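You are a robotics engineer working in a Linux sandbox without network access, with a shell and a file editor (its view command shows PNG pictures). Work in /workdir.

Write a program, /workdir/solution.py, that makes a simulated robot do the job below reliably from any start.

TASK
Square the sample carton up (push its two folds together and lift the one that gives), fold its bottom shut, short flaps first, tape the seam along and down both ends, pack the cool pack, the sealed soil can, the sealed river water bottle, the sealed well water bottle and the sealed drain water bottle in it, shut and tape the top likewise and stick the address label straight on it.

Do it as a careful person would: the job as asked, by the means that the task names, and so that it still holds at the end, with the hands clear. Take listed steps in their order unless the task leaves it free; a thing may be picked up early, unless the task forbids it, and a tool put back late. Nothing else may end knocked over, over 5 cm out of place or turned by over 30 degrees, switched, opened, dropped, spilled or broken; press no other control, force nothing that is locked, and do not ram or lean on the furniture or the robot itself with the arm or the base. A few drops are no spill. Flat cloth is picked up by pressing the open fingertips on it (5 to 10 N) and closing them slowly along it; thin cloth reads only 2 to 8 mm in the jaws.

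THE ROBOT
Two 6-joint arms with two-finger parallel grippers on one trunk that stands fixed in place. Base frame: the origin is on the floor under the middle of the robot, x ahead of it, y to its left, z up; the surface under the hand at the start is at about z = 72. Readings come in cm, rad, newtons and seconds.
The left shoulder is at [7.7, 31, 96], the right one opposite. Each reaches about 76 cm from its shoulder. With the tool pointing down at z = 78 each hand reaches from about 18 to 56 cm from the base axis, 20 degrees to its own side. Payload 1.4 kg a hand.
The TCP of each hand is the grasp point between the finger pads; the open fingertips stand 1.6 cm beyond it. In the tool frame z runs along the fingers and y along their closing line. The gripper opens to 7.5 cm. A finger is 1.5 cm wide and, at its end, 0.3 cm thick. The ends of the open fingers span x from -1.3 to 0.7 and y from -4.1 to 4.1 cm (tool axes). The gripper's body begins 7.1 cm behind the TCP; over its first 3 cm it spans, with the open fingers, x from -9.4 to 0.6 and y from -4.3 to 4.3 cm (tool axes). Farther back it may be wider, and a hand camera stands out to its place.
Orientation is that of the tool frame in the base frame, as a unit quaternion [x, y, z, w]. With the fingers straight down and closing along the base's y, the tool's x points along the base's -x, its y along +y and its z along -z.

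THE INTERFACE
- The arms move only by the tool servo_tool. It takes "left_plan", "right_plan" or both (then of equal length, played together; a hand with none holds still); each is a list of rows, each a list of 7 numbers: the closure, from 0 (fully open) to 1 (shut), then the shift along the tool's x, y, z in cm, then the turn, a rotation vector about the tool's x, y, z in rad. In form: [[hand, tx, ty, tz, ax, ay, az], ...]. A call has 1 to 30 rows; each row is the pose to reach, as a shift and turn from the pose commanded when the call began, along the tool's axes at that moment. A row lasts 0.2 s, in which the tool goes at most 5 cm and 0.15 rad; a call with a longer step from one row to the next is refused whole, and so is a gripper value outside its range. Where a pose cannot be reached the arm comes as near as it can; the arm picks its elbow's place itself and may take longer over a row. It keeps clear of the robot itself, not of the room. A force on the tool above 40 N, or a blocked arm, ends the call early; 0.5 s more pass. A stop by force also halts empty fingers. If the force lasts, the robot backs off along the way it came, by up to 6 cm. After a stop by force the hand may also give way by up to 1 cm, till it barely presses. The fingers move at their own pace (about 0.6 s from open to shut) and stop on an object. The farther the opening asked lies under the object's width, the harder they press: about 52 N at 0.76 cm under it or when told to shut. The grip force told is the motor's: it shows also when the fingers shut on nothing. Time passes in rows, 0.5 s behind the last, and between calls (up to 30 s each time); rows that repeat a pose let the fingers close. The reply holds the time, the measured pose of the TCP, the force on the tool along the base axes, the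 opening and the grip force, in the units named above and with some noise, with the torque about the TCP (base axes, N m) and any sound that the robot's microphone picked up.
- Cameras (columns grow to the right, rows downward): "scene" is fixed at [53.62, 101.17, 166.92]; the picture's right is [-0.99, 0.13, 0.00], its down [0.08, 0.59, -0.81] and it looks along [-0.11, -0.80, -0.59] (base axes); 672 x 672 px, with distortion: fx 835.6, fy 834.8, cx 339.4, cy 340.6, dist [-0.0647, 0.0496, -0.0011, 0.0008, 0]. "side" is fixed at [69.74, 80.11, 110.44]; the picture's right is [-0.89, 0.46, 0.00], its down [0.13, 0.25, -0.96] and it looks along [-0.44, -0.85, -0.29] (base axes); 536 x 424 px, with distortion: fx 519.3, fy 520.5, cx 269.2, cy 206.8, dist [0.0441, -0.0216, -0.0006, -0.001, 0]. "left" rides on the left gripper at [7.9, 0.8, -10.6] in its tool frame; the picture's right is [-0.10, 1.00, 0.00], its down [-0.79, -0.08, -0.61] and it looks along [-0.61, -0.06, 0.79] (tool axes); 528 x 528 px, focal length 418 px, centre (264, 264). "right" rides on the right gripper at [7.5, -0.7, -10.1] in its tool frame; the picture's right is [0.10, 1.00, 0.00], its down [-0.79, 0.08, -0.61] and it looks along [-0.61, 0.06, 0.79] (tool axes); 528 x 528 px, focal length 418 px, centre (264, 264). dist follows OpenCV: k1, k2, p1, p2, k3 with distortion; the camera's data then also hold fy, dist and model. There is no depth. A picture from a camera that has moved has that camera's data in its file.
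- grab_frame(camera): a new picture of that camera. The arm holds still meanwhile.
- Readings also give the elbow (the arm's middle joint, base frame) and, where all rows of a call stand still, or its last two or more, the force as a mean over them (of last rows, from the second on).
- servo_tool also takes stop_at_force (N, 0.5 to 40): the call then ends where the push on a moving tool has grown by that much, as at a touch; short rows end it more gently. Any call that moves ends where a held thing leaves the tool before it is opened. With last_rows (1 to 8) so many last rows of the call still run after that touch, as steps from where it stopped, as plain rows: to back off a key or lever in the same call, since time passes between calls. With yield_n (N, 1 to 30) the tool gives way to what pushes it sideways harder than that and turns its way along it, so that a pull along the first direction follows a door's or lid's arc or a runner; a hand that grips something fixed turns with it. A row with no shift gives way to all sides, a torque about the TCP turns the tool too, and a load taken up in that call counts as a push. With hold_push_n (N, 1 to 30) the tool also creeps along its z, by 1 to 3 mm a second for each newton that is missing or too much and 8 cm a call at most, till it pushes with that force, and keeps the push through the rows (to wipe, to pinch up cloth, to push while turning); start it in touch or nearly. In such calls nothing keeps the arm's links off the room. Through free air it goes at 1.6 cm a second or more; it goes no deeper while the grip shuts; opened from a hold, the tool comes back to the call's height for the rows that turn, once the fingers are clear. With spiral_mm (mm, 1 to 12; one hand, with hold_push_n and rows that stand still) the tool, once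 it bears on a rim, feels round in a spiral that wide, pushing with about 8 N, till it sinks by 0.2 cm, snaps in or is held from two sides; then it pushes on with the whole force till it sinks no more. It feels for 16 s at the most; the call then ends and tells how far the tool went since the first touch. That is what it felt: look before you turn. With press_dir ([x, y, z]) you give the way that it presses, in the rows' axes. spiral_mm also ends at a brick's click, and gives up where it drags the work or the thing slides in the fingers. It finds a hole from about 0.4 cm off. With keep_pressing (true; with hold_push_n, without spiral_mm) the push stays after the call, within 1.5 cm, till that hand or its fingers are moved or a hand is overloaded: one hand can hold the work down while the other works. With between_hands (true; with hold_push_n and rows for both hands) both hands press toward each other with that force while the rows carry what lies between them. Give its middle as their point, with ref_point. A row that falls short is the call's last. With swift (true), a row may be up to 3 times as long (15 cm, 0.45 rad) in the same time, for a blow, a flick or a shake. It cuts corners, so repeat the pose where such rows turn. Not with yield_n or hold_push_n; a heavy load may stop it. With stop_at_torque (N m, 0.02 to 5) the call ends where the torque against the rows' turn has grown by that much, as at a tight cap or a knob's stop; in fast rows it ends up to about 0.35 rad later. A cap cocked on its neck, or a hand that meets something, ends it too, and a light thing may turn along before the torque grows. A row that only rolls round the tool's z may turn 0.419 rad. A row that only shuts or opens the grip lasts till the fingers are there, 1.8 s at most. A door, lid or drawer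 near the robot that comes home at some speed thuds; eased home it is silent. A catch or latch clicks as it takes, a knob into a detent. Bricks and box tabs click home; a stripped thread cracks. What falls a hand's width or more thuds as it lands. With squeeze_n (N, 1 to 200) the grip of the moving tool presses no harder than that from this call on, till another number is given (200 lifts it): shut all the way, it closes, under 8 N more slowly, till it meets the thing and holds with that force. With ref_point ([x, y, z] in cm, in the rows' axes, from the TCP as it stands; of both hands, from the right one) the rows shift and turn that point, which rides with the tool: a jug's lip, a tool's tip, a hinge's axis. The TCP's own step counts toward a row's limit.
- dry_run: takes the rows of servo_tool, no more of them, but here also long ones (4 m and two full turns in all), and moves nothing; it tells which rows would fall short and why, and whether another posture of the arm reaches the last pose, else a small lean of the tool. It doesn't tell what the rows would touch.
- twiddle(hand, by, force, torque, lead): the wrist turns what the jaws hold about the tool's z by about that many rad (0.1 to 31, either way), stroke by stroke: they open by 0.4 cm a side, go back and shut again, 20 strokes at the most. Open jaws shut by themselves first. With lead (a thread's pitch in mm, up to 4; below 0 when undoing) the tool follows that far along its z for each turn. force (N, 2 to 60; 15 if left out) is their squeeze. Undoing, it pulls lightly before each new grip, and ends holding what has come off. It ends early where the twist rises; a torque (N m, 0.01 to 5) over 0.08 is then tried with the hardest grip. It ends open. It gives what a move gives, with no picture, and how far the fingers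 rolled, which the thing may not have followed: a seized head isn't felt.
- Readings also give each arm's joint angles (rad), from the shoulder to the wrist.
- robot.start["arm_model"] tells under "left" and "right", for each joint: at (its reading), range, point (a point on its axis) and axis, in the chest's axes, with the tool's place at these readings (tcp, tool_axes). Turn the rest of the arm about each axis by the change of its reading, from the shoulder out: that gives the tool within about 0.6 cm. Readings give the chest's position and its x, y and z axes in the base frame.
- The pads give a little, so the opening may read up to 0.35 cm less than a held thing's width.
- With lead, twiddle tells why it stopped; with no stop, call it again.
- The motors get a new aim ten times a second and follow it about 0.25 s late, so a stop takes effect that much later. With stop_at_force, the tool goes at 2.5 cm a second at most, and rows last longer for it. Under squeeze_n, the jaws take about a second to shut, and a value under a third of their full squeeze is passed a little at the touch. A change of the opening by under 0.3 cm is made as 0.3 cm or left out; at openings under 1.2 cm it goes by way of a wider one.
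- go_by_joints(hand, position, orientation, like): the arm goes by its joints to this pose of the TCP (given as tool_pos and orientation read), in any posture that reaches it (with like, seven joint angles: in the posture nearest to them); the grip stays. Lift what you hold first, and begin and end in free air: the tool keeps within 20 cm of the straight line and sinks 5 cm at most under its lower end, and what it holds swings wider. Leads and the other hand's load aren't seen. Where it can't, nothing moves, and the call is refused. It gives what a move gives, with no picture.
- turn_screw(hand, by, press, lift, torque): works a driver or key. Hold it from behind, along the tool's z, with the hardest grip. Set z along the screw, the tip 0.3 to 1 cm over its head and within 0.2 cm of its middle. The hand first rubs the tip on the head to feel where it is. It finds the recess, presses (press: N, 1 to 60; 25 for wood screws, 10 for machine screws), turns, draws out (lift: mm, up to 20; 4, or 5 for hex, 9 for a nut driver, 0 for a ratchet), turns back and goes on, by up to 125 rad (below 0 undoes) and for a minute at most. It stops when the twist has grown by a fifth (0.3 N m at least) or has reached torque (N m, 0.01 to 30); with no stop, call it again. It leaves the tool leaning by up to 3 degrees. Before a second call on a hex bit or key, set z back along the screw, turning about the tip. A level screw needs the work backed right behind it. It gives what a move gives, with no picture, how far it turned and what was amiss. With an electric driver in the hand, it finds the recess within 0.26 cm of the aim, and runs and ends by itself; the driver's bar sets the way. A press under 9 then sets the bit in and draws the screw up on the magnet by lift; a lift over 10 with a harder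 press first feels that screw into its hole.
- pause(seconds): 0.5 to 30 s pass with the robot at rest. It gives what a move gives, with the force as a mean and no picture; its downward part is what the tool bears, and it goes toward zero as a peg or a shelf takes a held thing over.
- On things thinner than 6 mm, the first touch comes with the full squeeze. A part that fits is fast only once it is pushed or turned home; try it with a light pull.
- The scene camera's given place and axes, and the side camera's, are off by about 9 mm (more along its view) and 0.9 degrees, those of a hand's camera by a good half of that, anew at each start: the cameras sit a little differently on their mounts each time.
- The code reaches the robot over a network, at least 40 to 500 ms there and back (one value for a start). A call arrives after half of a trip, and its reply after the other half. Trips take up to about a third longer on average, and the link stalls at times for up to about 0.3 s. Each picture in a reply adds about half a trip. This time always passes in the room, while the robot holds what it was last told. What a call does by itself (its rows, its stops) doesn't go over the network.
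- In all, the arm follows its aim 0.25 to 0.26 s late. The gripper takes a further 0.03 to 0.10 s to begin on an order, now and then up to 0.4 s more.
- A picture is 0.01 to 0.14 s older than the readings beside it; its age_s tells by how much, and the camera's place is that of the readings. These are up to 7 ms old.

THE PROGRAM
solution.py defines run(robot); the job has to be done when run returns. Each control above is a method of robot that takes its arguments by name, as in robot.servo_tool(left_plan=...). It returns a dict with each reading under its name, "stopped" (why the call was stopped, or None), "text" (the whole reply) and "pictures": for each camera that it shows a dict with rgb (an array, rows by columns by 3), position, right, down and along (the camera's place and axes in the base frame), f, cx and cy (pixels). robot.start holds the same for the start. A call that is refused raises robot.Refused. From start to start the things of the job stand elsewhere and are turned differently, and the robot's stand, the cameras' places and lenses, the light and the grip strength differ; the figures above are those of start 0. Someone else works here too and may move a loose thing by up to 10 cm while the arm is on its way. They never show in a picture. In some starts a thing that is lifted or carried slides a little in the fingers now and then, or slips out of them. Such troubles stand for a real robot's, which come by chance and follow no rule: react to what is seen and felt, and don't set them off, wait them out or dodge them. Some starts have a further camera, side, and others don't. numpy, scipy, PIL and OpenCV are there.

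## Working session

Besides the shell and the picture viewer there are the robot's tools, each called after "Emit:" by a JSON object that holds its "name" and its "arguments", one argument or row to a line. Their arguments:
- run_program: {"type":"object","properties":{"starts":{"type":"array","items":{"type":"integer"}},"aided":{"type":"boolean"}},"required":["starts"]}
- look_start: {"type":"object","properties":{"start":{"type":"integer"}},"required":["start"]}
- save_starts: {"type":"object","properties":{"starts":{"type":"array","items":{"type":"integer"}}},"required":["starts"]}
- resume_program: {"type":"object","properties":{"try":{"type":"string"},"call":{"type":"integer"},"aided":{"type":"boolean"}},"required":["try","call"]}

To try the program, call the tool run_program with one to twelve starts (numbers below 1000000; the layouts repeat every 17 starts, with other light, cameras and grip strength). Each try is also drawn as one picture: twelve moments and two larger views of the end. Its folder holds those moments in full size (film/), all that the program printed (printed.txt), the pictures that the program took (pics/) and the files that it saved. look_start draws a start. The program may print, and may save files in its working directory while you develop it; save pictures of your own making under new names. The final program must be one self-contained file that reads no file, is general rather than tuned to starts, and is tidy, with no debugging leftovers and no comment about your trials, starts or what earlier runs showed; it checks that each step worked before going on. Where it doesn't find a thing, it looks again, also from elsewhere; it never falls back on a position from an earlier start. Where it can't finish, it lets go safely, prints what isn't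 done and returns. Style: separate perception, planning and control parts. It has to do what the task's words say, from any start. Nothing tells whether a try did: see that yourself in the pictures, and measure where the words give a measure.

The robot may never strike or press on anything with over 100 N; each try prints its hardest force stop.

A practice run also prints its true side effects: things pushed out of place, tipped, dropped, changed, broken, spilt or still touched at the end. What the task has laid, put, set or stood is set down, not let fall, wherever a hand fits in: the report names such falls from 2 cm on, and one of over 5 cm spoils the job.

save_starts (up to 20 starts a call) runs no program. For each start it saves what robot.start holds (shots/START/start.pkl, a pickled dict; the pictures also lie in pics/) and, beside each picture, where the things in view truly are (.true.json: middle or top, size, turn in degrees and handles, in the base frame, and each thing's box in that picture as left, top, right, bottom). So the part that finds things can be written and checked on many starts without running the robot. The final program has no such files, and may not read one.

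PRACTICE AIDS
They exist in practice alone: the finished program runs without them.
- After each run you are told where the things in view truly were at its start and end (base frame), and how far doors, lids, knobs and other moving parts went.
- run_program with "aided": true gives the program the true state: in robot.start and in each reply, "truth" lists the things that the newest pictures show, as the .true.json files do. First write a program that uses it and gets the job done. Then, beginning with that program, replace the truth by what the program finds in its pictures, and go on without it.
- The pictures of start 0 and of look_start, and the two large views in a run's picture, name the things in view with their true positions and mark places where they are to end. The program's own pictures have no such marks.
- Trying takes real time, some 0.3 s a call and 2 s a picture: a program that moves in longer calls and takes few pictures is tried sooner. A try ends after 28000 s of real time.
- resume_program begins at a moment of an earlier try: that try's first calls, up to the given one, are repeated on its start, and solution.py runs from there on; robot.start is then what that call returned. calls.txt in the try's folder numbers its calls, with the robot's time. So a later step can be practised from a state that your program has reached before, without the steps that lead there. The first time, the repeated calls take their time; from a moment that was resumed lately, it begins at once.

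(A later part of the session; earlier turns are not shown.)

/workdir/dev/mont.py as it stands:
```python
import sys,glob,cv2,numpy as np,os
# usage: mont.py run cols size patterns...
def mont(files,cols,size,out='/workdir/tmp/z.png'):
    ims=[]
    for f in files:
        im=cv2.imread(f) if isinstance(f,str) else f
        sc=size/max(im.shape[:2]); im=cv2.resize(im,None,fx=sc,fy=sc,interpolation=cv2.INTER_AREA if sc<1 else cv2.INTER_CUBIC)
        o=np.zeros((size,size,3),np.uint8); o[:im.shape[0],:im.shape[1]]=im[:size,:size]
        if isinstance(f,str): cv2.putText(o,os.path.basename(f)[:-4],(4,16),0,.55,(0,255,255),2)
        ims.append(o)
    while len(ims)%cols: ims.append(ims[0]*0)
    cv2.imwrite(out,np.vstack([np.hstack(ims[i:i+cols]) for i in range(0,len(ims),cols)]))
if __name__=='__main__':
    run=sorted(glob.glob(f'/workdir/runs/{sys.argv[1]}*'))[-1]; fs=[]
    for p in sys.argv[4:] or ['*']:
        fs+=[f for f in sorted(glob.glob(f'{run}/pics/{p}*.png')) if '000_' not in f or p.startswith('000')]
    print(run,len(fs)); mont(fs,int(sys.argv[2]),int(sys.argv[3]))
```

```bash
cd /workdir; sed -n 760,865p runs/146_start126/log.txt | grep -E "box|look_at|Setback|Bt|Ft" | cut -c1-170; ls runs/146_start126/pics | tail -60 | grep png | tr '\n' ' '; cat tmp/st.py; cat dev/at.py
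```

```text
#737 look_at:2565 R 37,-25,102 e0.0,-0.0,-0.2 a1 g7.5 
#738 look_at:2565 R 37,-25,102 e0.0,-0.0,-0.2 a1 g7.5 
   box  [ 37.7 -10.  -59.5  90.6  90.   92.1  93.   89.7] err [ 0.4  0.5  0.5  0.6  0.3  2.1  3.3 -0.3] 1.06
#742 look_at:2565 R 44,-39,100 e0.2,-0.0,-0.0 a0 g7.5 
#754 look_at:2565 R 46,-32,97 e-0.1,-0.0,-0.3 a1 g7.5 
#766 look_at:2565 R 30,-20,105 e-0.0,0.0,-0.1 a0 g7.5 
   box  [ 37.6 -10.1 -59.8  90.6  87.   35.5  86.9  90. ] err [  0.3   0.4   0.2   0.6  -3.  -54.8  -3.1  -0.3] 1.02
Setback while trying to tape the top: a long flap has slipped from under the fingers
#778 look_at:2565 R 27,-20,107 e-0.1,-0.1,-0.2 a0 g7.5 
   box  [ 37.6 -10.1 -59.8  90.5  87.3  40.9  85.1  90. ] err [  0.3   0.4   0.2   0.3  -2.4 -48.9  -4.6   0.2] 1.01
#782 look_at:2565 R 39,-41,102 e0.1,-0.2,-0.2 a0 g7.5 
#795 look_at:2565 R 32,-24,101 e-0.1,0.1,-0.3 a0 g7.5 
   box  [ 37.7 -10.1 -60.   91.2  87.   44.   87.   44.2] err [  0.4   0.4  -0.    1.1   nan -46.3  -3.  -46.1] 1.05
Setback while trying to tape the top: a long flap has slipped from under the fingers
#807 look_at:2565 R 19,-16,109 e-0.1,-0.1,0.3 a0 g7.5 
   box  [ 37.7 -10.  -61.9  90.7  88.3  56.1  86.6  56.9] err [ -0.    0.3   0.1   0.5  -1.4 -33.9  -3.1 -33.1] 0.94
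#811 look_at:2565 R 40,-36,103 e-0.1,0.1,-0.1 a0 g7.5 
#823 look_at:2565 R 34,-22,103 e0.0,-0.1,-0.0 a0 g7.5 
   box  [ 38.  -10.  -61.5  91.1  87.   44.   87.1  44.1] err [  0.3   0.4   0.5   1.    nan -46.3  -2.9 -46.2] 1.08
Setback while trying to tape the top: a long flap has slipped from under the fingers
#835 look_at:2565 R 28,-20,108 e-0.2,-0.1,-0.1 a0 g7.5 
   box  [ 38.   -9.9 -62.4  90.6  87.   42.7  85.2  81.1] err [  0.2   0.3   0.6   0.3  -2.7 -47.3  -4.5  -8.9] 1.01
#839 look_at:2565 R 37,-35,100 e0.1,0.1,-0.0 a1 g7.5 
#851 look_at:2565 R 24,-13,110 e-0.1,0.0,0.1 a0 g7.5 
   box  [ 38.1  -9.8 -62.5  91.5  87.   36.5  87.   89.1] err [  0.2   0.5   0.5   0.8   nan -53.8  -3.   -1.2] 0.99
Setback while trying to tape the top: a long flap has slipped from under the fingers
832_scene.png 841_scene.png 843_right.png 844_scene.png 845_scene.png 847_right.png 850_scene.png 851_left.png 852_right.png 857_scene.png 859_right.png 860_scene.png 869_scene.png 871_right.png 872_scene.png 873_scene.png 875_right.png 878_scene.png 879_left.png 880_right.png 885_scene.png 887_right.png 888_scene.png 897_scene.png 899_right.png 901_scene.png 902_right.png 909_scene.png 911_right.png 912_scene.png import sys,pickle,glob,time; sys.path.insert(0,'/workdir/dev')
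import sol
from sol import *
from plan import why
np.set_printoptions(precision=1,suppress=True,linewidth=220)
def load(run,n=None):
    d=sorted(glob.glob(f'/workdir/runs/{run}*'))[-1]
    n=n or max(int(p.split('/')[-1][:-4]) for p in glob.glob(d+'/state/*.pkl'))
    s,T,L=pickle.load(open(f'{d}/state/{n}.pkl','rb')); j=Job.__new__(Job); j.__dict__.update(s); [setattr(t,'is_long',t.radius>12) for t in [*j.world.things(),j.world.flat] if isinstance(t,Thing)]; vars(j.eyes).setdefault('greys',{k:np.array([.04,-.09,0]) for k in j.eyes.told_mounts}); return j,T
import json
def picture(j,path,posture=None):
    d=json.load(open(path[:-4]+'.json')); d['rgb']=cv2.imread(path)[...,::-1]; name=path[:-4].split('_')[-1]
    class R:
        Refused=Exception
        def grab_frame(s,camera): return {'pictures':{camera:d},'text':''}
    j.hands.robot=R(); return j.eyes.take(name)
import os
def frames(run):
    run=sorted(glob.glob('/workdir/runs/'+run+'*'))[-1]
    calls=[int(l.split()[0]) for l in open(run+'/calls.txt') if 'grab_frame' in l]
    fs=[f for f in sorted(glob.glob(run+'/pics/*.png'),key=lambda f:int(os.path.basename(f).split('_')[0])) if '/000_' not in f]
    return dict(zip(calls[len(calls)-len(fs):],fs))
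def proj(p,P):
    px=p.project(P); return px[0] if isinstance(px,tuple) else px
# at.py RUN first last cols size [cams] : pictures taken between two calls, cropped about the box
import sys,glob,json,re; sys.path.insert(0,'/workdir/dev')
from mont import *; from base import load
run=sorted(glob.glob(f'/workdir/runs/{sys.argv[1]}*'))[-1]; a,b=map(int,sys.argv[2:4])
calls=[int(l.split()[0]) for l in open(run+'/calls.txt') if 'grab_frame' in l]
fs=[f for f in sorted(glob.glob(run+'/pics/*.png'),key=lambda f:int(os.path.basename(f).split('_')[0])) if '/000_' not in f]
calls=calls[len(calls)-len(fs):]; ims=[]; cams=sys.argv[6].split(',') if len(sys.argv)>6 else None
for n,f in zip(calls,fs):
    cam=f.split('_')[-1][:-4]
    if a<=n<=b and (not cams or cam in cams):
        im=cv2.imread(f)
        if len(sys.argv)>7:
            P=np.array(sys.argv[7:10],float); c=load(f[:-4]); s=int(c.K[0,0]*float(sys.argv[10])/np.linalg.norm(P-c.pos)); im=cv2.getRectSubPix(im,(2*s,2*s),tuple(map(float,c.proj(P))))
        im=cv2.resize(im,(int(sys.argv[5]),)*2,interpolation=cv2.INTER_CUBIC); cv2.putText(im,f'{n} {cam}',(4,16),0,.55,(0,255,255),2); ims.append(im)
print(len(ims)); os.system('rm -f /workdir/tmp/z.png'); mont(ims,int(sys.argv[4]),int(sys.argv[5]))
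```

```bash
cd /workdir/dev; ./show find_box look_at locate_box fit_outlines confirm_box
```

```text
# d_perception.py
def fit_outlines(shape, start, spread, pictures, reaches=(1.2, 0.6, 0.4)):
    """Fit a model to the edges in the pictures.
    shape(numbers) gives the outlines as a Thing has them, in the base frame; `spread` tells how far
    each number may lie off `start`. Returns the numbers and the share of the outline that fits.
    """
    start, spread = np.array(start, float), np.array(spread, float)
    steps, quality = np.zeros(len(start)), 0.0
    for reach in reaches:
        matches = [[Edges(picture, *outline, reach) for picture in pictures]
                   for outline in shape(start + steps * spread)]
        def errors(trial):
            outlines = shape(start + trial * spread)
            return np.concatenate([edges.errors(np.vstack(outline[0])) for outline, row in zip(outlines, matches)
                                   for edges in row])
        steps = least_squares(lambda trial: np.r_[tempered(errors(trial), max(1.5, 3 * reach)), 2 * trial], steps,
                              max_nfev=12).x
        visible = sum(edges.visible for row in matches for edges in row)
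        quality = (np.abs(errors(steps)) < 3).sum() / max(visible, 10)
    return start + steps * spread, quality
# d_perception.py
def locate_box(guesses, pictures, spread, scale=3):
    """The box whose silhouette and outline fit the pictures, and the share of the outline that does.
    spread: how far each of a guess's numbers may be off.
    """
    spread, middle = np.array(spread, float), guesses[0].place.at(0, 0, 10)
    votes = [np.select([picture.classes == CARD, among(picture.classes, {DARK, HIDDEN})], [1.0, 0.0], -1.0)
             * (scale * max(10, picture.depth(middle)) / picture.focal[0]) ** 2 for picture in pictures]
    votes = [cv2.resize(vote, tuple(np.array(vote.shape[::-1]) // scale), interpolation=cv2.INTER_AREA)
             for vote in votes]
    def area(guess, steps):
        pieces = np.array(guess.like(guess.numbers + steps * spread).pieces())
        return sum((vote * silhouette(picture, pieces, scale)).sum()
                   for picture, vote in zip(pictures, votes)) - 2 * steps @ steps
    def fit(guess):
        steps, score = climb(partial(area, guess), np.eye(len(spread))[spread > 0])
        found = guess.like(guess.numbers + steps * spread)
        return score + (80 * roofed(found, pictures) - 400 * tape_shows(found, pictures) if found.lying else 0), found
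    _, box = max(map(fit, guesses), key=lambda pair: pair[0])
    numbers, quality = fit_outlines(lambda trial: [(box.like(trial).pieces(), {CARD}, SEEN - {CARD, DARK})],
                                    box.numbers, spread / 2, pictures)
    return box.like(numbers), quality
# j_worker.py
    def look_at(self, hand, points, distances=(25, 38), without=(), unlike=()):
        """A picture from a viewpoint that shows as many of the points as may be, away from earlier ones."""
        arm, points = self.arms[hand], np.atleast_2d(points)
        for count, widening in ((1500, 1), (40000, (0.7, 1.3))):
            q, _, eyes = sample_views(arm, self.eyes.mount(hand), points.mean(0, keepdims=True),
                                      np.multiply(distances, widening), self.world.solids(),
                                      self.hands.spheres(OTHER[hand]), count)
            if len(q) > 7:
                break
        if not len(q):
            return None
        x, y, _ = np.moveaxis(image_points(arm, self.eyes.mount(hand), q, points), -1, 0)
        seen = (np.abs(x) < 0.6) & (y > -0.6) & (y < np.where(np.abs(x) < 0.2, 0.3, -0.1))
        seen &= in_sight(eyes, points, self.world.solids(*without))
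        score = (4 * seen.mean(1) + unit(eyes - points.mean(0))[:, 2]
                 - norm((q - self.hands.joints(hand)) * JOINT_SWEEP) / 80)
        for picture in unlike:
            score -= np.maximum(0, 1 - norm(eyes - picture.pos) / 20)
        self.travel(hand, q[score.argmax()], FULL_GAP)
        return self.eyes.take(hand)
# j_worker.py
    def find_box(self, shear=6, flaps=10, hands=HANDS, or_else=()):
        """Measure the opened carton anew; its shear and its flaps may have changed by about so much."""
        world = self.world
        for pictures in self.views_of(world.carton, (36, 50), hands):
            box, quality = locate_box([world.carton, *or_else], pictures, [3, 3, 8, shear] + [flaps] * 4)
            if quality > 0.55:
                world.carton, self.last_seen = box, box.at()
                return box
        raise Setback('the carton is not to be seen as expected')
# j_worker.py
    def confirm_box(self, *hands, flaps=0):
        """From where the hands wait: make sure that the carton is still in its place."""
        box = self.world.carton
        seen, _ = locate_box([box], [self.eyes.take(name) for name in ('scene', *hands)], [3, 3, 6, 0] + [flaps] * 4)
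        if seen.place.distance(box.place) > 1.8 or abs(seen.place.yaw - box.place.yaw) > 7:
            raise Setback('the carton is not where it was')
        return seen
```

```bash
cd /workdir; python3 dev/at.py 126 666 700 4 400; cp tmp/z.png tmp/z1.png; python3 dev/at.py 146_start126 666 700 4 400
```

```text
0
13Traceback (most recent call last):
  File "/workdir/dev/at.py", line 15, in <module>
    print(len(ims)); os.system('rm -f /workdir/tmp/z.png'); mont(ims,int(sys.argv[4]),int(sys.argv[5]))
                                                            ~~~~^^^^^^^^^^^^^^^^^^^^^^^^^^^^^^^^^^^^^^^
  File "/workdir/dev/mont.py", line 12, in mont
    cv2.imwrite(out,np.vstack([np.hstack(ims[i:i+cols]) for i in range(0,len(ims),cols)]))
                    ~~~~~~~~~^^^^^^^^^^^^^^^^^^^^^^^^^^^^^^^^^^^^^^^^^^^^^^^^^^^^^^^^^^^^
    return _nx.concatenate(arrs, 0, dtype=dtype, casting=casting)
           ~~~~~~~~~~~~~~~^^^^^^^^^^^^^^^^^^^^^^^^^^^^^^^^^^^^^^^
ValueError: need at least one array to concatenate
cp: cannot stat 'tmp/z.png': No such file or directory
```

View /workdir/tmp/z.png

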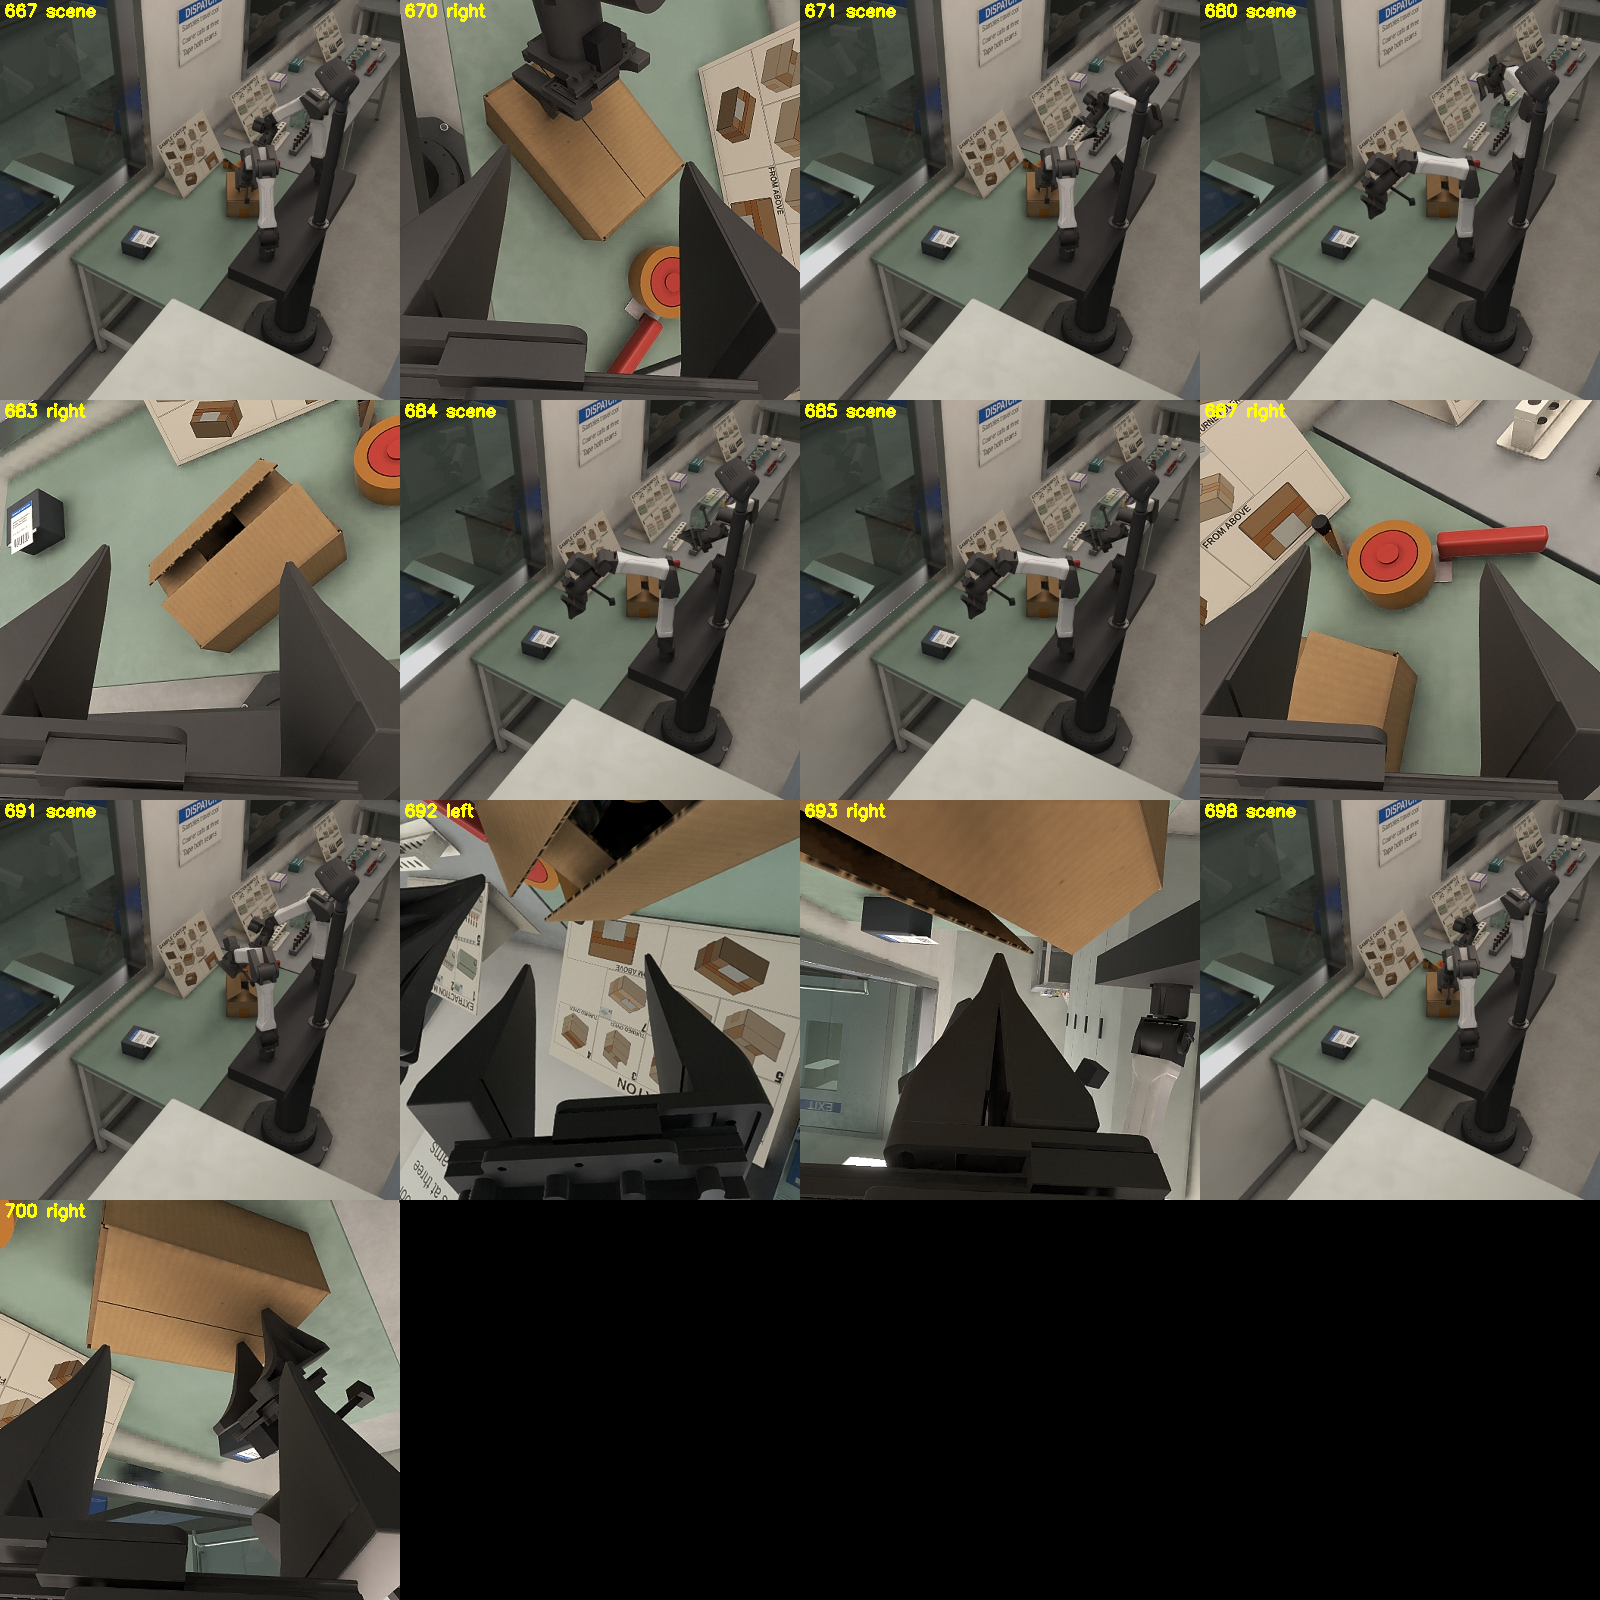

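```bash
cd /workdir/dev; ./show views_of Picture silhouette take sprung Leaflet leaflet | cut -c1-140; grep -n "leaflet" -i ../src/*.py | cut -c1-170
```

```text
# b_things.py
class Leaflet(Thing):
    """The instruction card; it faces along -v and leans back."""
    WIDTH, FOOT, HEIGHT, LEAN = 21.0, 9.65, 26.5, 30
    def __init__(self):
        def face(us, height):
            v = height * sin(self.LEAN) / cos(self.LEAN) - self.FOOT
            return patch(us, (v, v), height, 4.0)
        across = -self.WIDTH, self.WIDTH
        pattern = [(face((-19, 19), height), {PALE, CARD, PLAIN}) for height in (2.0, 10.0, 20.0)] + [
            (patch((-19, 19), (-11.5, -11.5), 0.0, 4.0), {TABLE}),
            (np.vstack([patch((u, u), (-10, 2), 0.0, 3.0) for u in (-23, 23)]), {TABLE})]
        pieces = [np.vstack([face(across, height)[[0, -1]] for height in (0, self.HEIGHT)]),
                  cuboid(across, (-self.FOOT, self.FOOT), (0.2,))]
        super().__init__('leaflet', pattern, [(pieces, {PALE, PLAIN}, {TABLE})],
                         [(across, (-self.FOOT, self.FOOT), (0, 0.4), 0), (across, (2, 7), (0, 19), 0)], 360)
    def solids(self, place=None):
        place, slope = place or self.place, self.HEIGHT / cos(self.LEAN) / 2
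        rot = place.rot @ spin(0, math.radians(-self.LEAN))
        face = Solid(place.at(0, -self.FOOT) + rot @ [0, 0.3, slope], [self.WIDTH, 0.3, slope], rot)
        return super().solids(place) + [face]
# b_things.py
    def sprung(self):
        """The shut box as it would be if one long flap or both had sprung up again."""
        return [self.at(angles=[87, far, 87, near]) for far, near in ((32, 90), (90, 38), (44, 44))]
# d_perception.py
class Picture:
    """The classes of a picture's pixels, with the camera that took it."""
    def __init__(self, name, data, colours, posture):
        self.name, self.classes = name, classify(colours)
        self.lit = colours[..., 2] > -0.22      # as bright as card that faces upward
        self.warmth = (colours[..., 0] - colours[..., 1]).astype(np.float16)
        self.posture = posture                  # of a hand: joint readings, wrench and drag
        self.pos, self.rot = camera_pose(data)
        self.focal = np.array([data['f'], data.get('fy', data['f'])], float)
        self.centre = np.array([data['cx'], data['cy']], float)
        self.distortion = np.array(data.get('dist', np.zeros(5)), float)
    def depth(self, points):
        return (points - self.pos) @ self.rot[:, 2]
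    def project(self, points):
        seen = (points - self.pos) @ self.rot
        xy = np.clip(seen[..., :2] / np.maximum(seen[..., 2:], 0.1), -3, 3)
        if self.distortion.any():
            k1, k2, p1, p2, k3 = self.distortion
            square = np.minimum((xy ** 2).sum(-1, keepdims=True), 1.2)
            xy = xy * (1 + square * (k1 + square * (k2 + square * k3)) + 2 * xy @ [[p2], [p1]]) + square * [p2, p1]
        return xy * self.focal + self.centre
    def sample(self, pixels, layer=None):
        layer = self.classes if layer is None else layer
        rows, columns = layer.shape
        x, y = np.moveaxis(np.rint(pixels).astype(int), -1, 0)
        inside = (x >= 0) & (x < columns) & (y >= 0) & (y < rows)
        return np.where(inside, layer[np.clip(y, 0, rows - 1), np.clip(x, 0, columns - 1)], HIDDEN)
    def classes_at(self, points):
        return np.where(self.depth(points) > 3, self.sample(self.project(points)), HIDDEN)
    def hide(self, centres, radii, only=SEEN):
        """Mark as hidden the pixels of some classes that these spheres cover."""
        cover = np.zeros(self.classes.shape, np.uint8)
        for pixel, depth, radius in zip(self.project(centres), self.depth(centres), radii):
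            if depth > radius + 0.5:
                cv2.circle(cover, tuple(int(x) for x in pixel), int(self.focal[0] * radius / depth), 1, -1)
        self.classes[(cover > 0) & among(self.classes, only)] = HIDDEN
# d_perception.py
def silhouette(picture, pieces, scale):
    cover = np.zeros(np.array(picture.classes.shape) // scale, np.uint8)
    for flat, depths in zip(picture.project(pieces), picture.depth(pieces)):
        if depths.min() > 2:
            hull = cv2.convexHull(np.rint((flat + 0.5) * 8 / scale - 4).astype(np.int32))
            cv2.fillConvexPoly(cover, hull, 1, shift=3)
    return cover
# d_perception.py
    def take(self, name):
        data = self.hands.call('grab_frame', camera=name)['pictures'][name]
        colours = log_colours(data['rgb'])
        reference = table_colour(colours, self.greys[name])
        if reference is not None:
            self.reference.setdefault(name, []).append(reference)
        reference = np.median(self.reference.get(name, [self.greys[name] + [-0.11, -0.05, 5.05]]), 0)
        posture = None
        if name in HANDS:
            (eye, axes), (offset, tilt) = camera_pose(data), self.told_mounts[name]
            joints = self.hands.arms[name].solve(eye - axes @ tilt.T @ offset, axes @ tilt.T)[0]
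            posture = np.array([joints, self.hands.wrench(name), self.hands.drag[name]])
        picture = Picture(name, data, colours - reference, posture)
        self.aim_cameras([picture])
        self.hide_robot(picture)
        return picture
# j_worker.py
    def views_of(self, thing, distances, hands=HANDS):
        """More and more pictures of a thing: yields all that were taken so far."""
        pictures = [self.eyes.take('scene')]
        for hand in sorted(hands, key=lambda hand: norm(self.arms[hand].base - thing.place.origin)) * 2:
            picture = self.look_at(hand, self.outline_points(thing), distances, (thing,), pictures)
            if picture:
                pictures.append(picture)
                yield pictures
../src/b_things.py:120:class Leaflet(Thing):
../src/b_things.py:136:        super().__init__('leaflet', pattern, [(pieces, {PALE, PLAIN}, {TABLE})],
../src/e_planning.py:18:        self.leaflet, self.feeder, self.gun, self.flat = Leaflet(), make_feeder(), make_gun(), make_flat_carton()
../src/e_planning.py:25:        return [self.leaflet, self.feeder, self.gun, self.carton] + self.items
../src/e_planning.py:41:        """All obstacles but these things. Until the leaflet is found, all space at its height is one."""
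../src/e_planning.py:42:        if self.leaflet.place is None:
../src/e_planning.py:43:            return [Solid([60, 0, TABLE_Z], [200, 200, Leaflet.HEIGHT + 1])]
../src/j_worker.py:158:        turns = {world.leaflet: facing + np.arange(-12, 13, 4), world.carton: facing + np.arange(-90, 90, 5)}
../src/j_worker.py:160:        for thing in [world.leaflet, world.carton, world.feeder, world.gun, *world.bottles, *world.items[:2]]:
../src/j_worker.py:161:            place, score = survey.search(thing, turns.get(thing), allowed & (at_back | (thing is not world.leaflet)))
```

```bash
cd /workdir; sed -n 349,500p runs/146_start131/log.txt | cut -c1-170 | grep -vE "park|approach|withdraw"
```

```text
== checkpoint 356 6 fold the long bottom flaps  cpu=1 t=898
#359 look_at:2565 R 9,-50,97 e-0.2,0.2,-0.2 a1 g7.5 
   find tape gun [ 12.2 -51.8 424.6] err [-2.2  0.1 -1.4] [0.86, 0.68]
#369 shut_longs:3173 L 40,-3,97 e0.1,0.1,-0.3 a0 g5.5 | R 37,-17,96 e0.0,0.1,-0.1 a0 g0.0 
#370 shut_longs:3174 L 36,-6,91 e0.9,-0.8,0.3 a3 g5.5 F-0,-0,-7 | R 40,-14,91 e0.0,0.3,0.1 a0 g0.0 F0,0,-7 
   T [34.6, -14.1, 85.1] yaw -47 tilt 90 | Bb=90 Fb=90
#371 bear_down:796 L 36,-6,91 e0.2,0.0,0.5 a1 g5.5 F0,0,-15 
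#372 shut_longs:3180 R 41,-20,96 e-0.1,0.0,-0.1 a1 g0.0 
#374 look_at:2565 R 33,-18,110 e0.1,-0.1,-0.1 a0 g7.5 
#375 look_at:2565 R 34,-19,111 e0.1,0.0,-0.0 a0 g7.5 
   box  [ 39.7  -9.9 -48.3  88.4  90.   90.   89.9  90.1] err [-1.2 -1.2 -1.3  0.1 -0.  -0.3 -0.1 -0.2] 1.15
#377 grasp_gun:3202 R 12,-57,79 e-0.1,0.1,-0.1 a0 g4.4 
#380 descend:817 R 11,-57,74 e-0.1,0.1,0.1 a0 g4.4 
#381 descend:819 R 11,-57,73 e-0.1,0.3,-0.0 a0 g4.4 
#382 grasp_gun:3206 R 11,-57,73 e-0.1,0.4,0.0 a1 g2.2 
#383 take_gun:3262 R 11,-57,86 e-0.3,-0.3,-0.4 a0 g2.2 | roller 12.1,-34.3,-3.0 
#384 tape_seam:3366 R 49,-34,111 e0.0,0.1,-0.2 a1 g2.2 | roller 17.3,-7.5,2.4 
#385 tape_seam:3366 R 53,-21,105 e-0.2,-0.0,-0.0 a1 g2.2 | roller 16.7,-0.3,-4.7 
#386 roll:3288 R 51,-19,105 e0.0,0.0,-0.4 a1 g2.2 | roller 13.9,-0.2,-5.1 
#387 roll:3288 R 50,-18,105 e-0.0,-0.0,-0.3 a1 g2.2 F-4,4,0 | roller 13.0,0.0,-5.0 
#388 roll:3288 R 50,-18,107 e0.1,-0.3,-0.9 a2 g2.2 F-4,4,0 | roller 12.8,-0.4,-3.7 
#389 roll:3288 R 51,-19,105 e-0.0,-0.1,-0.4 a1 g2.2 | roller 13.9,0.1,-5.1 
#390 roll:3288 R 50,-18,105 e-0.1,-0.2,-0.6 a2 g2.2 F-6,6,0 | roller 12.5,-0.0,-5.3 
#391 roll:3288 R 50,-18,105 e-0.0,-0.3,-1.0 a2 g2.2 F-6,6,0 | roller 12.5,-0.1,-5.2 
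#392 roll:3288 R 50,-18,107 e-0.2,-0.4,-1.2 a3 g2.2 F-6,6,0 | roller 12.4,-0.5,-4.0  heard: rip
#393 roll:3288 R 50,-18,109 e-0.3,-0.6,-1.5 a4 g2.2 F-6,6,0 | roller 12.3,-0.5,-2.4 
#394 roll:3288 R 51,-17,109 e-0.2,-0.6,-1.0 a3 g2.2 F-2,2,0 | roller 12.7,0.2,-1.1 
#395 roll:3288 R 51,-18,110 e-0.2,-0.1,-0.6 a2 g2.2 F-2,2,0 | roller 12.4,0.6,0.3 
#396 roll:3288 R 50,-18,111 e-0.9,0.8,-0.2 a3 g2.2 F-2,2,0 | roller 10.8,0.5,1.1 
#397 roll:3288 R 49,-16,111 e-0.1,0.0,-0.1 a1 g2.2 F0,0,-8 | roller 10.3,0.5,1.1 
#398 roll:3288 R 48,-15,111 e0.0,-0.1,0.0 a1 g2.2 F-0,1,-8 | roller 9.4,0.2,1.2 
#399 roll:3288 R 47,-14,111 e0.0,-0.1,-0.0 a1 g2.2 F-0,1,-8 | roller 8.1,0.0,1.1 
#400 roll:3288 R 46,-13,111 e0.1,-0.1,0.1 a1 g2.2 F-0,1,-8 | roller 6.7,0.0,1.2 
#401 roll:3288 R 47,-16,111 e-0.8,1.0,0.0 a3 g2.2 F-1,1,-11 | roller 7.3,0.0,1.2 
#402 roll:3288 R 46,-14,111 e-0.3,0.3,0.1 a2 g2.2 F-1,1,-11 | roller 7.0,-0.0,1.3 
#403 roll:3288 R 46,-13,111 e0.0,-0.2,0.1 a1 g2.2 F-1,1,-11 | roller 6.5,-0.1,1.3 
#404 roll:3288 R 48,-15,111 e-0.8,1.0,0.0 a3 g2.2 F-1,1,-11 | roller 7.3,1.0,1.2 
#405 roll:3288 R 47,-14,111 e-0.4,0.3,0.1 a1 g2.2 F-1,1,-11 | roller 6.9,1.2,1.3 
#406 roll:3288 R 46,-13,111 e0.0,-0.2,0.1 a1 g2.2 F-1,1,-11 | roller 6.5,1.1,1.3 
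#407 roll:3288 R 47,-16,111 e-0.8,1.2,0.1 a3 g2.2 F-1,1,-11 | roller 7.1,-0.8,1.2  heard: snap, rip
#408 roll:3288 R 46,-15,111 e-0.3,0.4,0.1 a2 g2.2 F-1,1,-11 | roller 6.8,-1.1,1.3 
#409 roll:3288 R 45,-14,111 e-0.1,-0.1,0.1 a1 g2.2 F-1,1,-11 | roller 6.2,-1.3,1.3 
#410 roll:3288 R 49,-14,111 e-0.9,0.8,0.0 a3 g2.2 F-1,1,-11 | roller 7.3,2.0,1.2 
#411 roll:3288 R 48,-13,111 e-0.5,0.2,0.1 a1 g2.2 F-1,1,-11 | roller 6.9,2.1,1.3 
#412 roll:3288 R 47,-12,111 e-0.0,-0.2,0.1 a1 g2.2 F-1,1,-11 | roller 6.4,2.3,1.3 
#413 roll:3288 R 46,-17,111 e-0.8,1.2,0.1 a4 g2.2 F-1,1,-11 | roller 7.0,-1.8,1.2 
#414 roll:3288 R 45,-16,111 e-0.4,0.4,0.1 a2 g2.2 F-1,1,-11 | roller 6.7,-2.2,1.3 
#415 roll:3288 R 44,-15,111 e-0.1,-0.0,0.1 a1 g2.2 F-1,1,-11 | roller 6.1,-2.2,1.3 
Setback while trying to tape the bottom: the tape does not take
#417 let_go:3625 L 36,-6,91 e0.2,0.0,0.2 a0 g5.5 | R 44,-15,111 e-0.2,0.0,0.0 a1 g2.2 | roller 6.0,-2.2,1.2 
   T [35.0, -14.4, 85.1] yaw -46 tilt 90 | Bb=86 Fb=85
   T [33.9, -13.4, 85.1] yaw -46 tilt 90 | Bb=56 Fb=54
   T [33.9, -13.4, 85.1] yaw -46 tilt 90 | Bb=53
#426 lay_gun:3277 R 25,-56,99 e-0.1,0.3,-0.0 a1 g2.2 | roller 9.5,-34.4,-0.2 
#427 lay_gun:3277 R 11,-57,86 e-0.1,-0.2,0.2 a1 g2.2 | roller 12.3,-34.1,-2.5 
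#428 lay_gun:3278 R 11,-57,75 e-0.2,0.1,0.1 a1 g2.2 | roller 12.1,-34.0,-12.8 
#429 lay_gun:3279 R 11,-57,72 e0.5,1.5,0.7 a4 g2.2 F0,0,-4 | roller 11.7,-32.7,-13.8 
#430 release_gun:3213 R 11,-57,72 e0.3,0.6,0.2 a2 g4.4 
#431 release_gun:3214 R 11,-57,80 e0.1,0.1,-0.2 a1 g4.4 
#434 look_at:2565 R 31,-20,112 e-0.1,-0.0,0.0 a0 g7.5 
   box  [ 38.8  -9.1 -47.6  87.8  87.6  54.   87.1  56.9] err [-1.2 -1.2 -1.6 -0.2 -1.2  0.9 -1.8  3.7] 0.96
#438 look_at:2565 R 15,-48,95 e0.1,-0.0,-0.2 a0 g7.5 
   find tape gun [ 12.2 -50.6 423.8] err [-2.3 -0.2 -1.2] [0.91, 0.57]
#440 grasp_gun:3202 R 12,-56,79 e0.1,0.3,0.0 a0 g4.4 
#443 descend:817 R 11,-56,74 e0.1,0.2,-0.0 a0 g4.4 
#444 descend:819 R 11,-56,73 e-0.0,0.2,0.0 a0 g4.4 
#445 grasp_gun:3206 R 11,-56,73 e0.1,0.1,0.0 a0 g2.2 
#446 shift_gun:3220 R 12,-57,73 e0.0,0.2,0.0 a0 g2.2 
#447 release_gun:3213 R 12,-57,73 e-0.1,0.1,0.0 a0 g4.4 
#448 release_gun:3214 R 12,-57,80 e0.1,0.0,-0.2 a0 g4.4 
#450 look_at:2565 R 10,-46,93 e-0.1,0.0,0.1 a0 g7.5 
   find tape gun [ 12.3 -51.7 424.9] err [-2.2 -0.2 -1.1] [0.78, 0.59]
#457 shut_longs:3173 L 38,-3,97 e-0.2,0.0,-0.1 a0 g5.5 | R 37,-15,95 e-0.1,0.1,-0.0 a1 g0.0 
#458 shut_longs:3174 L 34,-5,91 e0.2,-0.4,0.3 a1 g5.5 F-0,-0,-7 | R 39,-13,91 e0.1,0.3,0.1 a0 g0.0 F0,0,-7 
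   T [33.8, -13.5, 85.1] yaw -45 tilt 90 | Bb=90 Fb=90
#459 bear_down:796 L 35,-5,91 e0.1,-0.1,0.6 a0 g5.5 F0,0,-15 
#460 shut_longs:3180 R 40,-19,96 e0.0,0.1,0.1 a0 g0.0 
#462 look_at:2565 R 29,-26,114 e-0.2,-0.1,0.2 a0 g7.5 
   box  [ 38.8  -9.1 -47.3  88.7  90.   89.8  89.9  89.2] err [-1.  -1.2 -2.3  1.1 -0.  -0.5 -0.1 -1.1] 1.13
#464 grasp_gun:3202 R 17,-58,93 e-0.1,0.1,0.1 a0 g4.4 
#465 grasp_gun:3202 R 12,-57,79 e-0.2,0.1,0.1 a0 g4.4 
#468 descend:817 R 12,-57,74 e-0.2,0.2,-0.1 a0 g4.4 
#469 descend:819 R 12,-57,73 e-0.2,0.2,-0.0 a0 g4.4 
#470 grasp_gun:3206 R 12,-57,73 e-0.2,0.1,-0.0 a0 g2.2 
#471 take_gun:3262 R 12,-57,86 e-0.5,-0.9,-0.4 a2 g2.2 | roller 12.5,-34.7,-3.5 
#472 tape_seam:3366 R 49,-27,111 e-0.1,0.2,-0.4 a1 g2.2 | roller 16.6,-8.3,1.1 
#473 tape_seam:3366 R 52,-20,105 e0.0,0.1,-0.3 a1 g2.2 | roller 16.7,-0.1,-5.0 
#474 roll:3288 R 50,-18,105 e-0.1,-0.0,-0.5 a1 g2.2 | roller 13.7,-0.3,-5.1 
#475 roll:3288 R 49,-17,105 e-0.1,-0.1,-0.5 a1 g2.2 F-4,4,0 | roller 12.7,-0.2,-5.2 
#476 roll:3288 R 49,-17,107 e0.0,-0.4,-1.1 a2 g2.2 F-4,4,0 | roller 12.6,-0.3,-3.8 
#477 roll:3288 R 50,-18,105 e-0.0,-0.1,-0.1 a1 g2.2 | roller 13.9,0.2,-4.8 
#478 roll:3288 R 50,-17,105 e-0.3,0.0,-0.5 a2 g2.2 F-6,6,0 | roller 12.3,-0.1,-5.1 
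#479 roll:3288 R 49,-17,105 e-0.2,-0.2,-0.8 a2 g2.2 F-6,6,0 | roller 12.1,-0.1,-5.1 
#480 roll:3288 R 49,-17,107 e-0.2,-0.3,-1.3 a3 g2.2 F-6,6,0 | roller 12.0,-0.4,-4.0 
#481 roll:3288 R 51,-17,105 e-0.1,-0.1,-0.3 a1 g2.2 | roller 13.6,1.6,-5.0 
#482 roll:3288 R 50,-16,105 e-0.2,0.1,-0.3 a2 g2.2 F-6,6,0 | roller 12.3,1.4,-4.9 
#483 roll:3288 R 50,-16,105 e-0.1,-0.2,-0.5 a2 g2.2 F-6,6,0 | roller 12.1,1.1,-4.7 
#484 roll:3288 R 50,-16,107 e-0.1,-0.2,-1.2 a3 g2.2 F-6,6,0 | roller 12.0,0.7,-3.9 
#485 roll:3288 R 50,-18,105 e-0.2,-0.1,-0.6 a1 g2.2 | roller 13.8,-1.0,-5.2 
#486 roll:3288 R 49,-18,105 e-0.3,0.1,-0.6 a2 g2.2 F-6,6,0 | roller 12.2,-0.9,-5.3 
#487 roll:3288 R 49,-18,105 e-0.1,-0.1,-0.7 a2 g2.2 F-6,6,0 | roller 12.1,-1.2,-5.0 
#488 roll:3288 R 49,-17,107 e-0.3,-0.2,-1.1 a3 g2.2 F-6,6,0 | roller 11.9,-1.6,-3.8  heard: rip
#489 roll:3288 R 49,-17,109 e-0.4,-0.4,-1.2 a4 g2.2 F-6,6,0 | roller 11.9,-1.6,-2.1  heard: rip
#490 roll:3288 R 49,-17,109 e-0.2,-0.4,-0.6 a3 g2.2 F-2,2,0 | roller 12.3,-0.8,-0.8 
#491 roll:3288 R 49,-17,110 e0.0,-0.3,-0.6 a2 g2.2 F-2,2,0 | roller 12.4,-0.8,0.3 
#492 roll:3288 R 49,-17,111 e-0.2,0.1,-0.1 a1 g2.2 F-2,2,0 | roller 12.0,-0.6,1.2 
#493 roll:3288 R 49,-18,111 e-0.4,0.5,-0.0 a2 g2.2 F-2,2,0 | roller 11.7,-0.6,1.8 
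#494 roll:3288 R 48,-18,112 e-0.9,1.1,-0.4 a4 g2.2 F-2,2,0 | roller 10.2,-1.1,2.0 
#495 roll:3288 R 47,-16,111 e-0.1,0.1,0.7 a1 g2.2 F0,0,-8 | roller 10.3,-0.7,1.9 
#496 roll:3288 R 46,-15,111 e0.1,0.1,0.1 a0 g2.2 F-0,1,-8 | roller 9.3,-1.1,1.9 
#497 roll:3288 R 45,-14,111 e0.2,-0.1,0.1 a0 g2.2 F-0,1,-8 | roller 8.1,-1.2,2.0 
#498 roll:3288 R 44,-13,111 e0.0,-0.1,0.1 a0 g2.2 F-0,1,-8 | roller 6.5,-1.3,2.0 
#499 roll:3288 R 46,-15,111 e-0.8,0.9,0.1 a3 g2.2 F-1,1,-11 | roller 7.3,-1.2,2.0 
#500 roll:3288 R 45,-14,111 e-0.4,0.2,0.2 a2 g2.2 F-1,1,-11 | roller 7.0,-1.1,2.1 
#501 roll:3288 R 44,-13,111 e-0.0,-0.1,0.2 a1 g2.2 F-1,1,-11 | roller 6.4,-1.0,2.1 
#502 roll:3288 R 47,-15,111 e-0.9,0.8,0.1 a3 g2.2 F-1,1,-11 | roller 7.3,-0.2,2.0 
#503 roll:3288 R 46,-13,111 e-0.4,0.1,0.2 a2 g2.2 F-1,1,-11 | roller 6.9,-0.1,2.1 
#504 roll:3288 R 45,-12,111 e-0.0,-0.2,0.2 a1 g2.2 F-1,1,-11 | roller 6.3,0.1,2.1 
#505 roll:3288 R 45,-16,111 e-0.7,1.1,0.2 a4 g2.2 F-1,1,-11 | roller 7.1,-1.6,2.0  heard: snap, rip
#506 roll:3288 R 44,-15,111 e-0.4,0.5,0.2 a2 g2.2 F-1,1,-11 | roller 6.7,-2.1,2.1 
#507 roll:3288 R 43,-14,111 e0.0,-0.0,0.2 a1 g2.2 F-1,1,-11 | roller 6.2,-2.2,2.1 
#508 roll:3288 R 47,-14,111 e-0.8,0.8,0.1 a3 g2.2 F-1,1,-11 | roller 7.4,0.9,2.0 
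#509 roll:3288 R 47,-13,111 e-0.4,0.2,0.2 a2 g2.2 F-1,1,-11 | roller 6.9,1.0,2.1 
#510 roll:3288 R 46,-12,111 e0.1,-0.2,0.2 a1 g2.2 F-1,1,-11 | roller 6.4,1.2,2.1 
#511 roll:3288 R 44,-17,111 e-0.8,1.0,0.1 a4 g2.2 F-1,1,-11 | roller 7.2,-3.0,2.0 
#512 roll:3288 R 43,-16,111 e-0.3,0.3,0.2 a2 g2.2 F-1,1,-11 | roller 6.9,-3.2,2.0 
#513 roll:3288 R 42,-15,111 e-0.1,-0.0,0.2 a1 g2.2 F-1,1,-11 | roller 6.2,-3.5,2.1 
Setback while trying to tape the bottom: the tape does not take
#515 let_go:3625 L 35,-5,91 e-0.1,-0.0,0.2 a1 g5.5 | R 42,-15,111 e-0.2,-0.0,0.0 a1 g2.2 | roller 6.0,-3.5,1.9 
   T [34.1, -13.9, 85.1] yaw -44 tilt 90 | Bb=86 Fb=84
   T [33.4, -13.4, 85.1] yaw -43 tilt 90 | Bb=55 Fb=53
```

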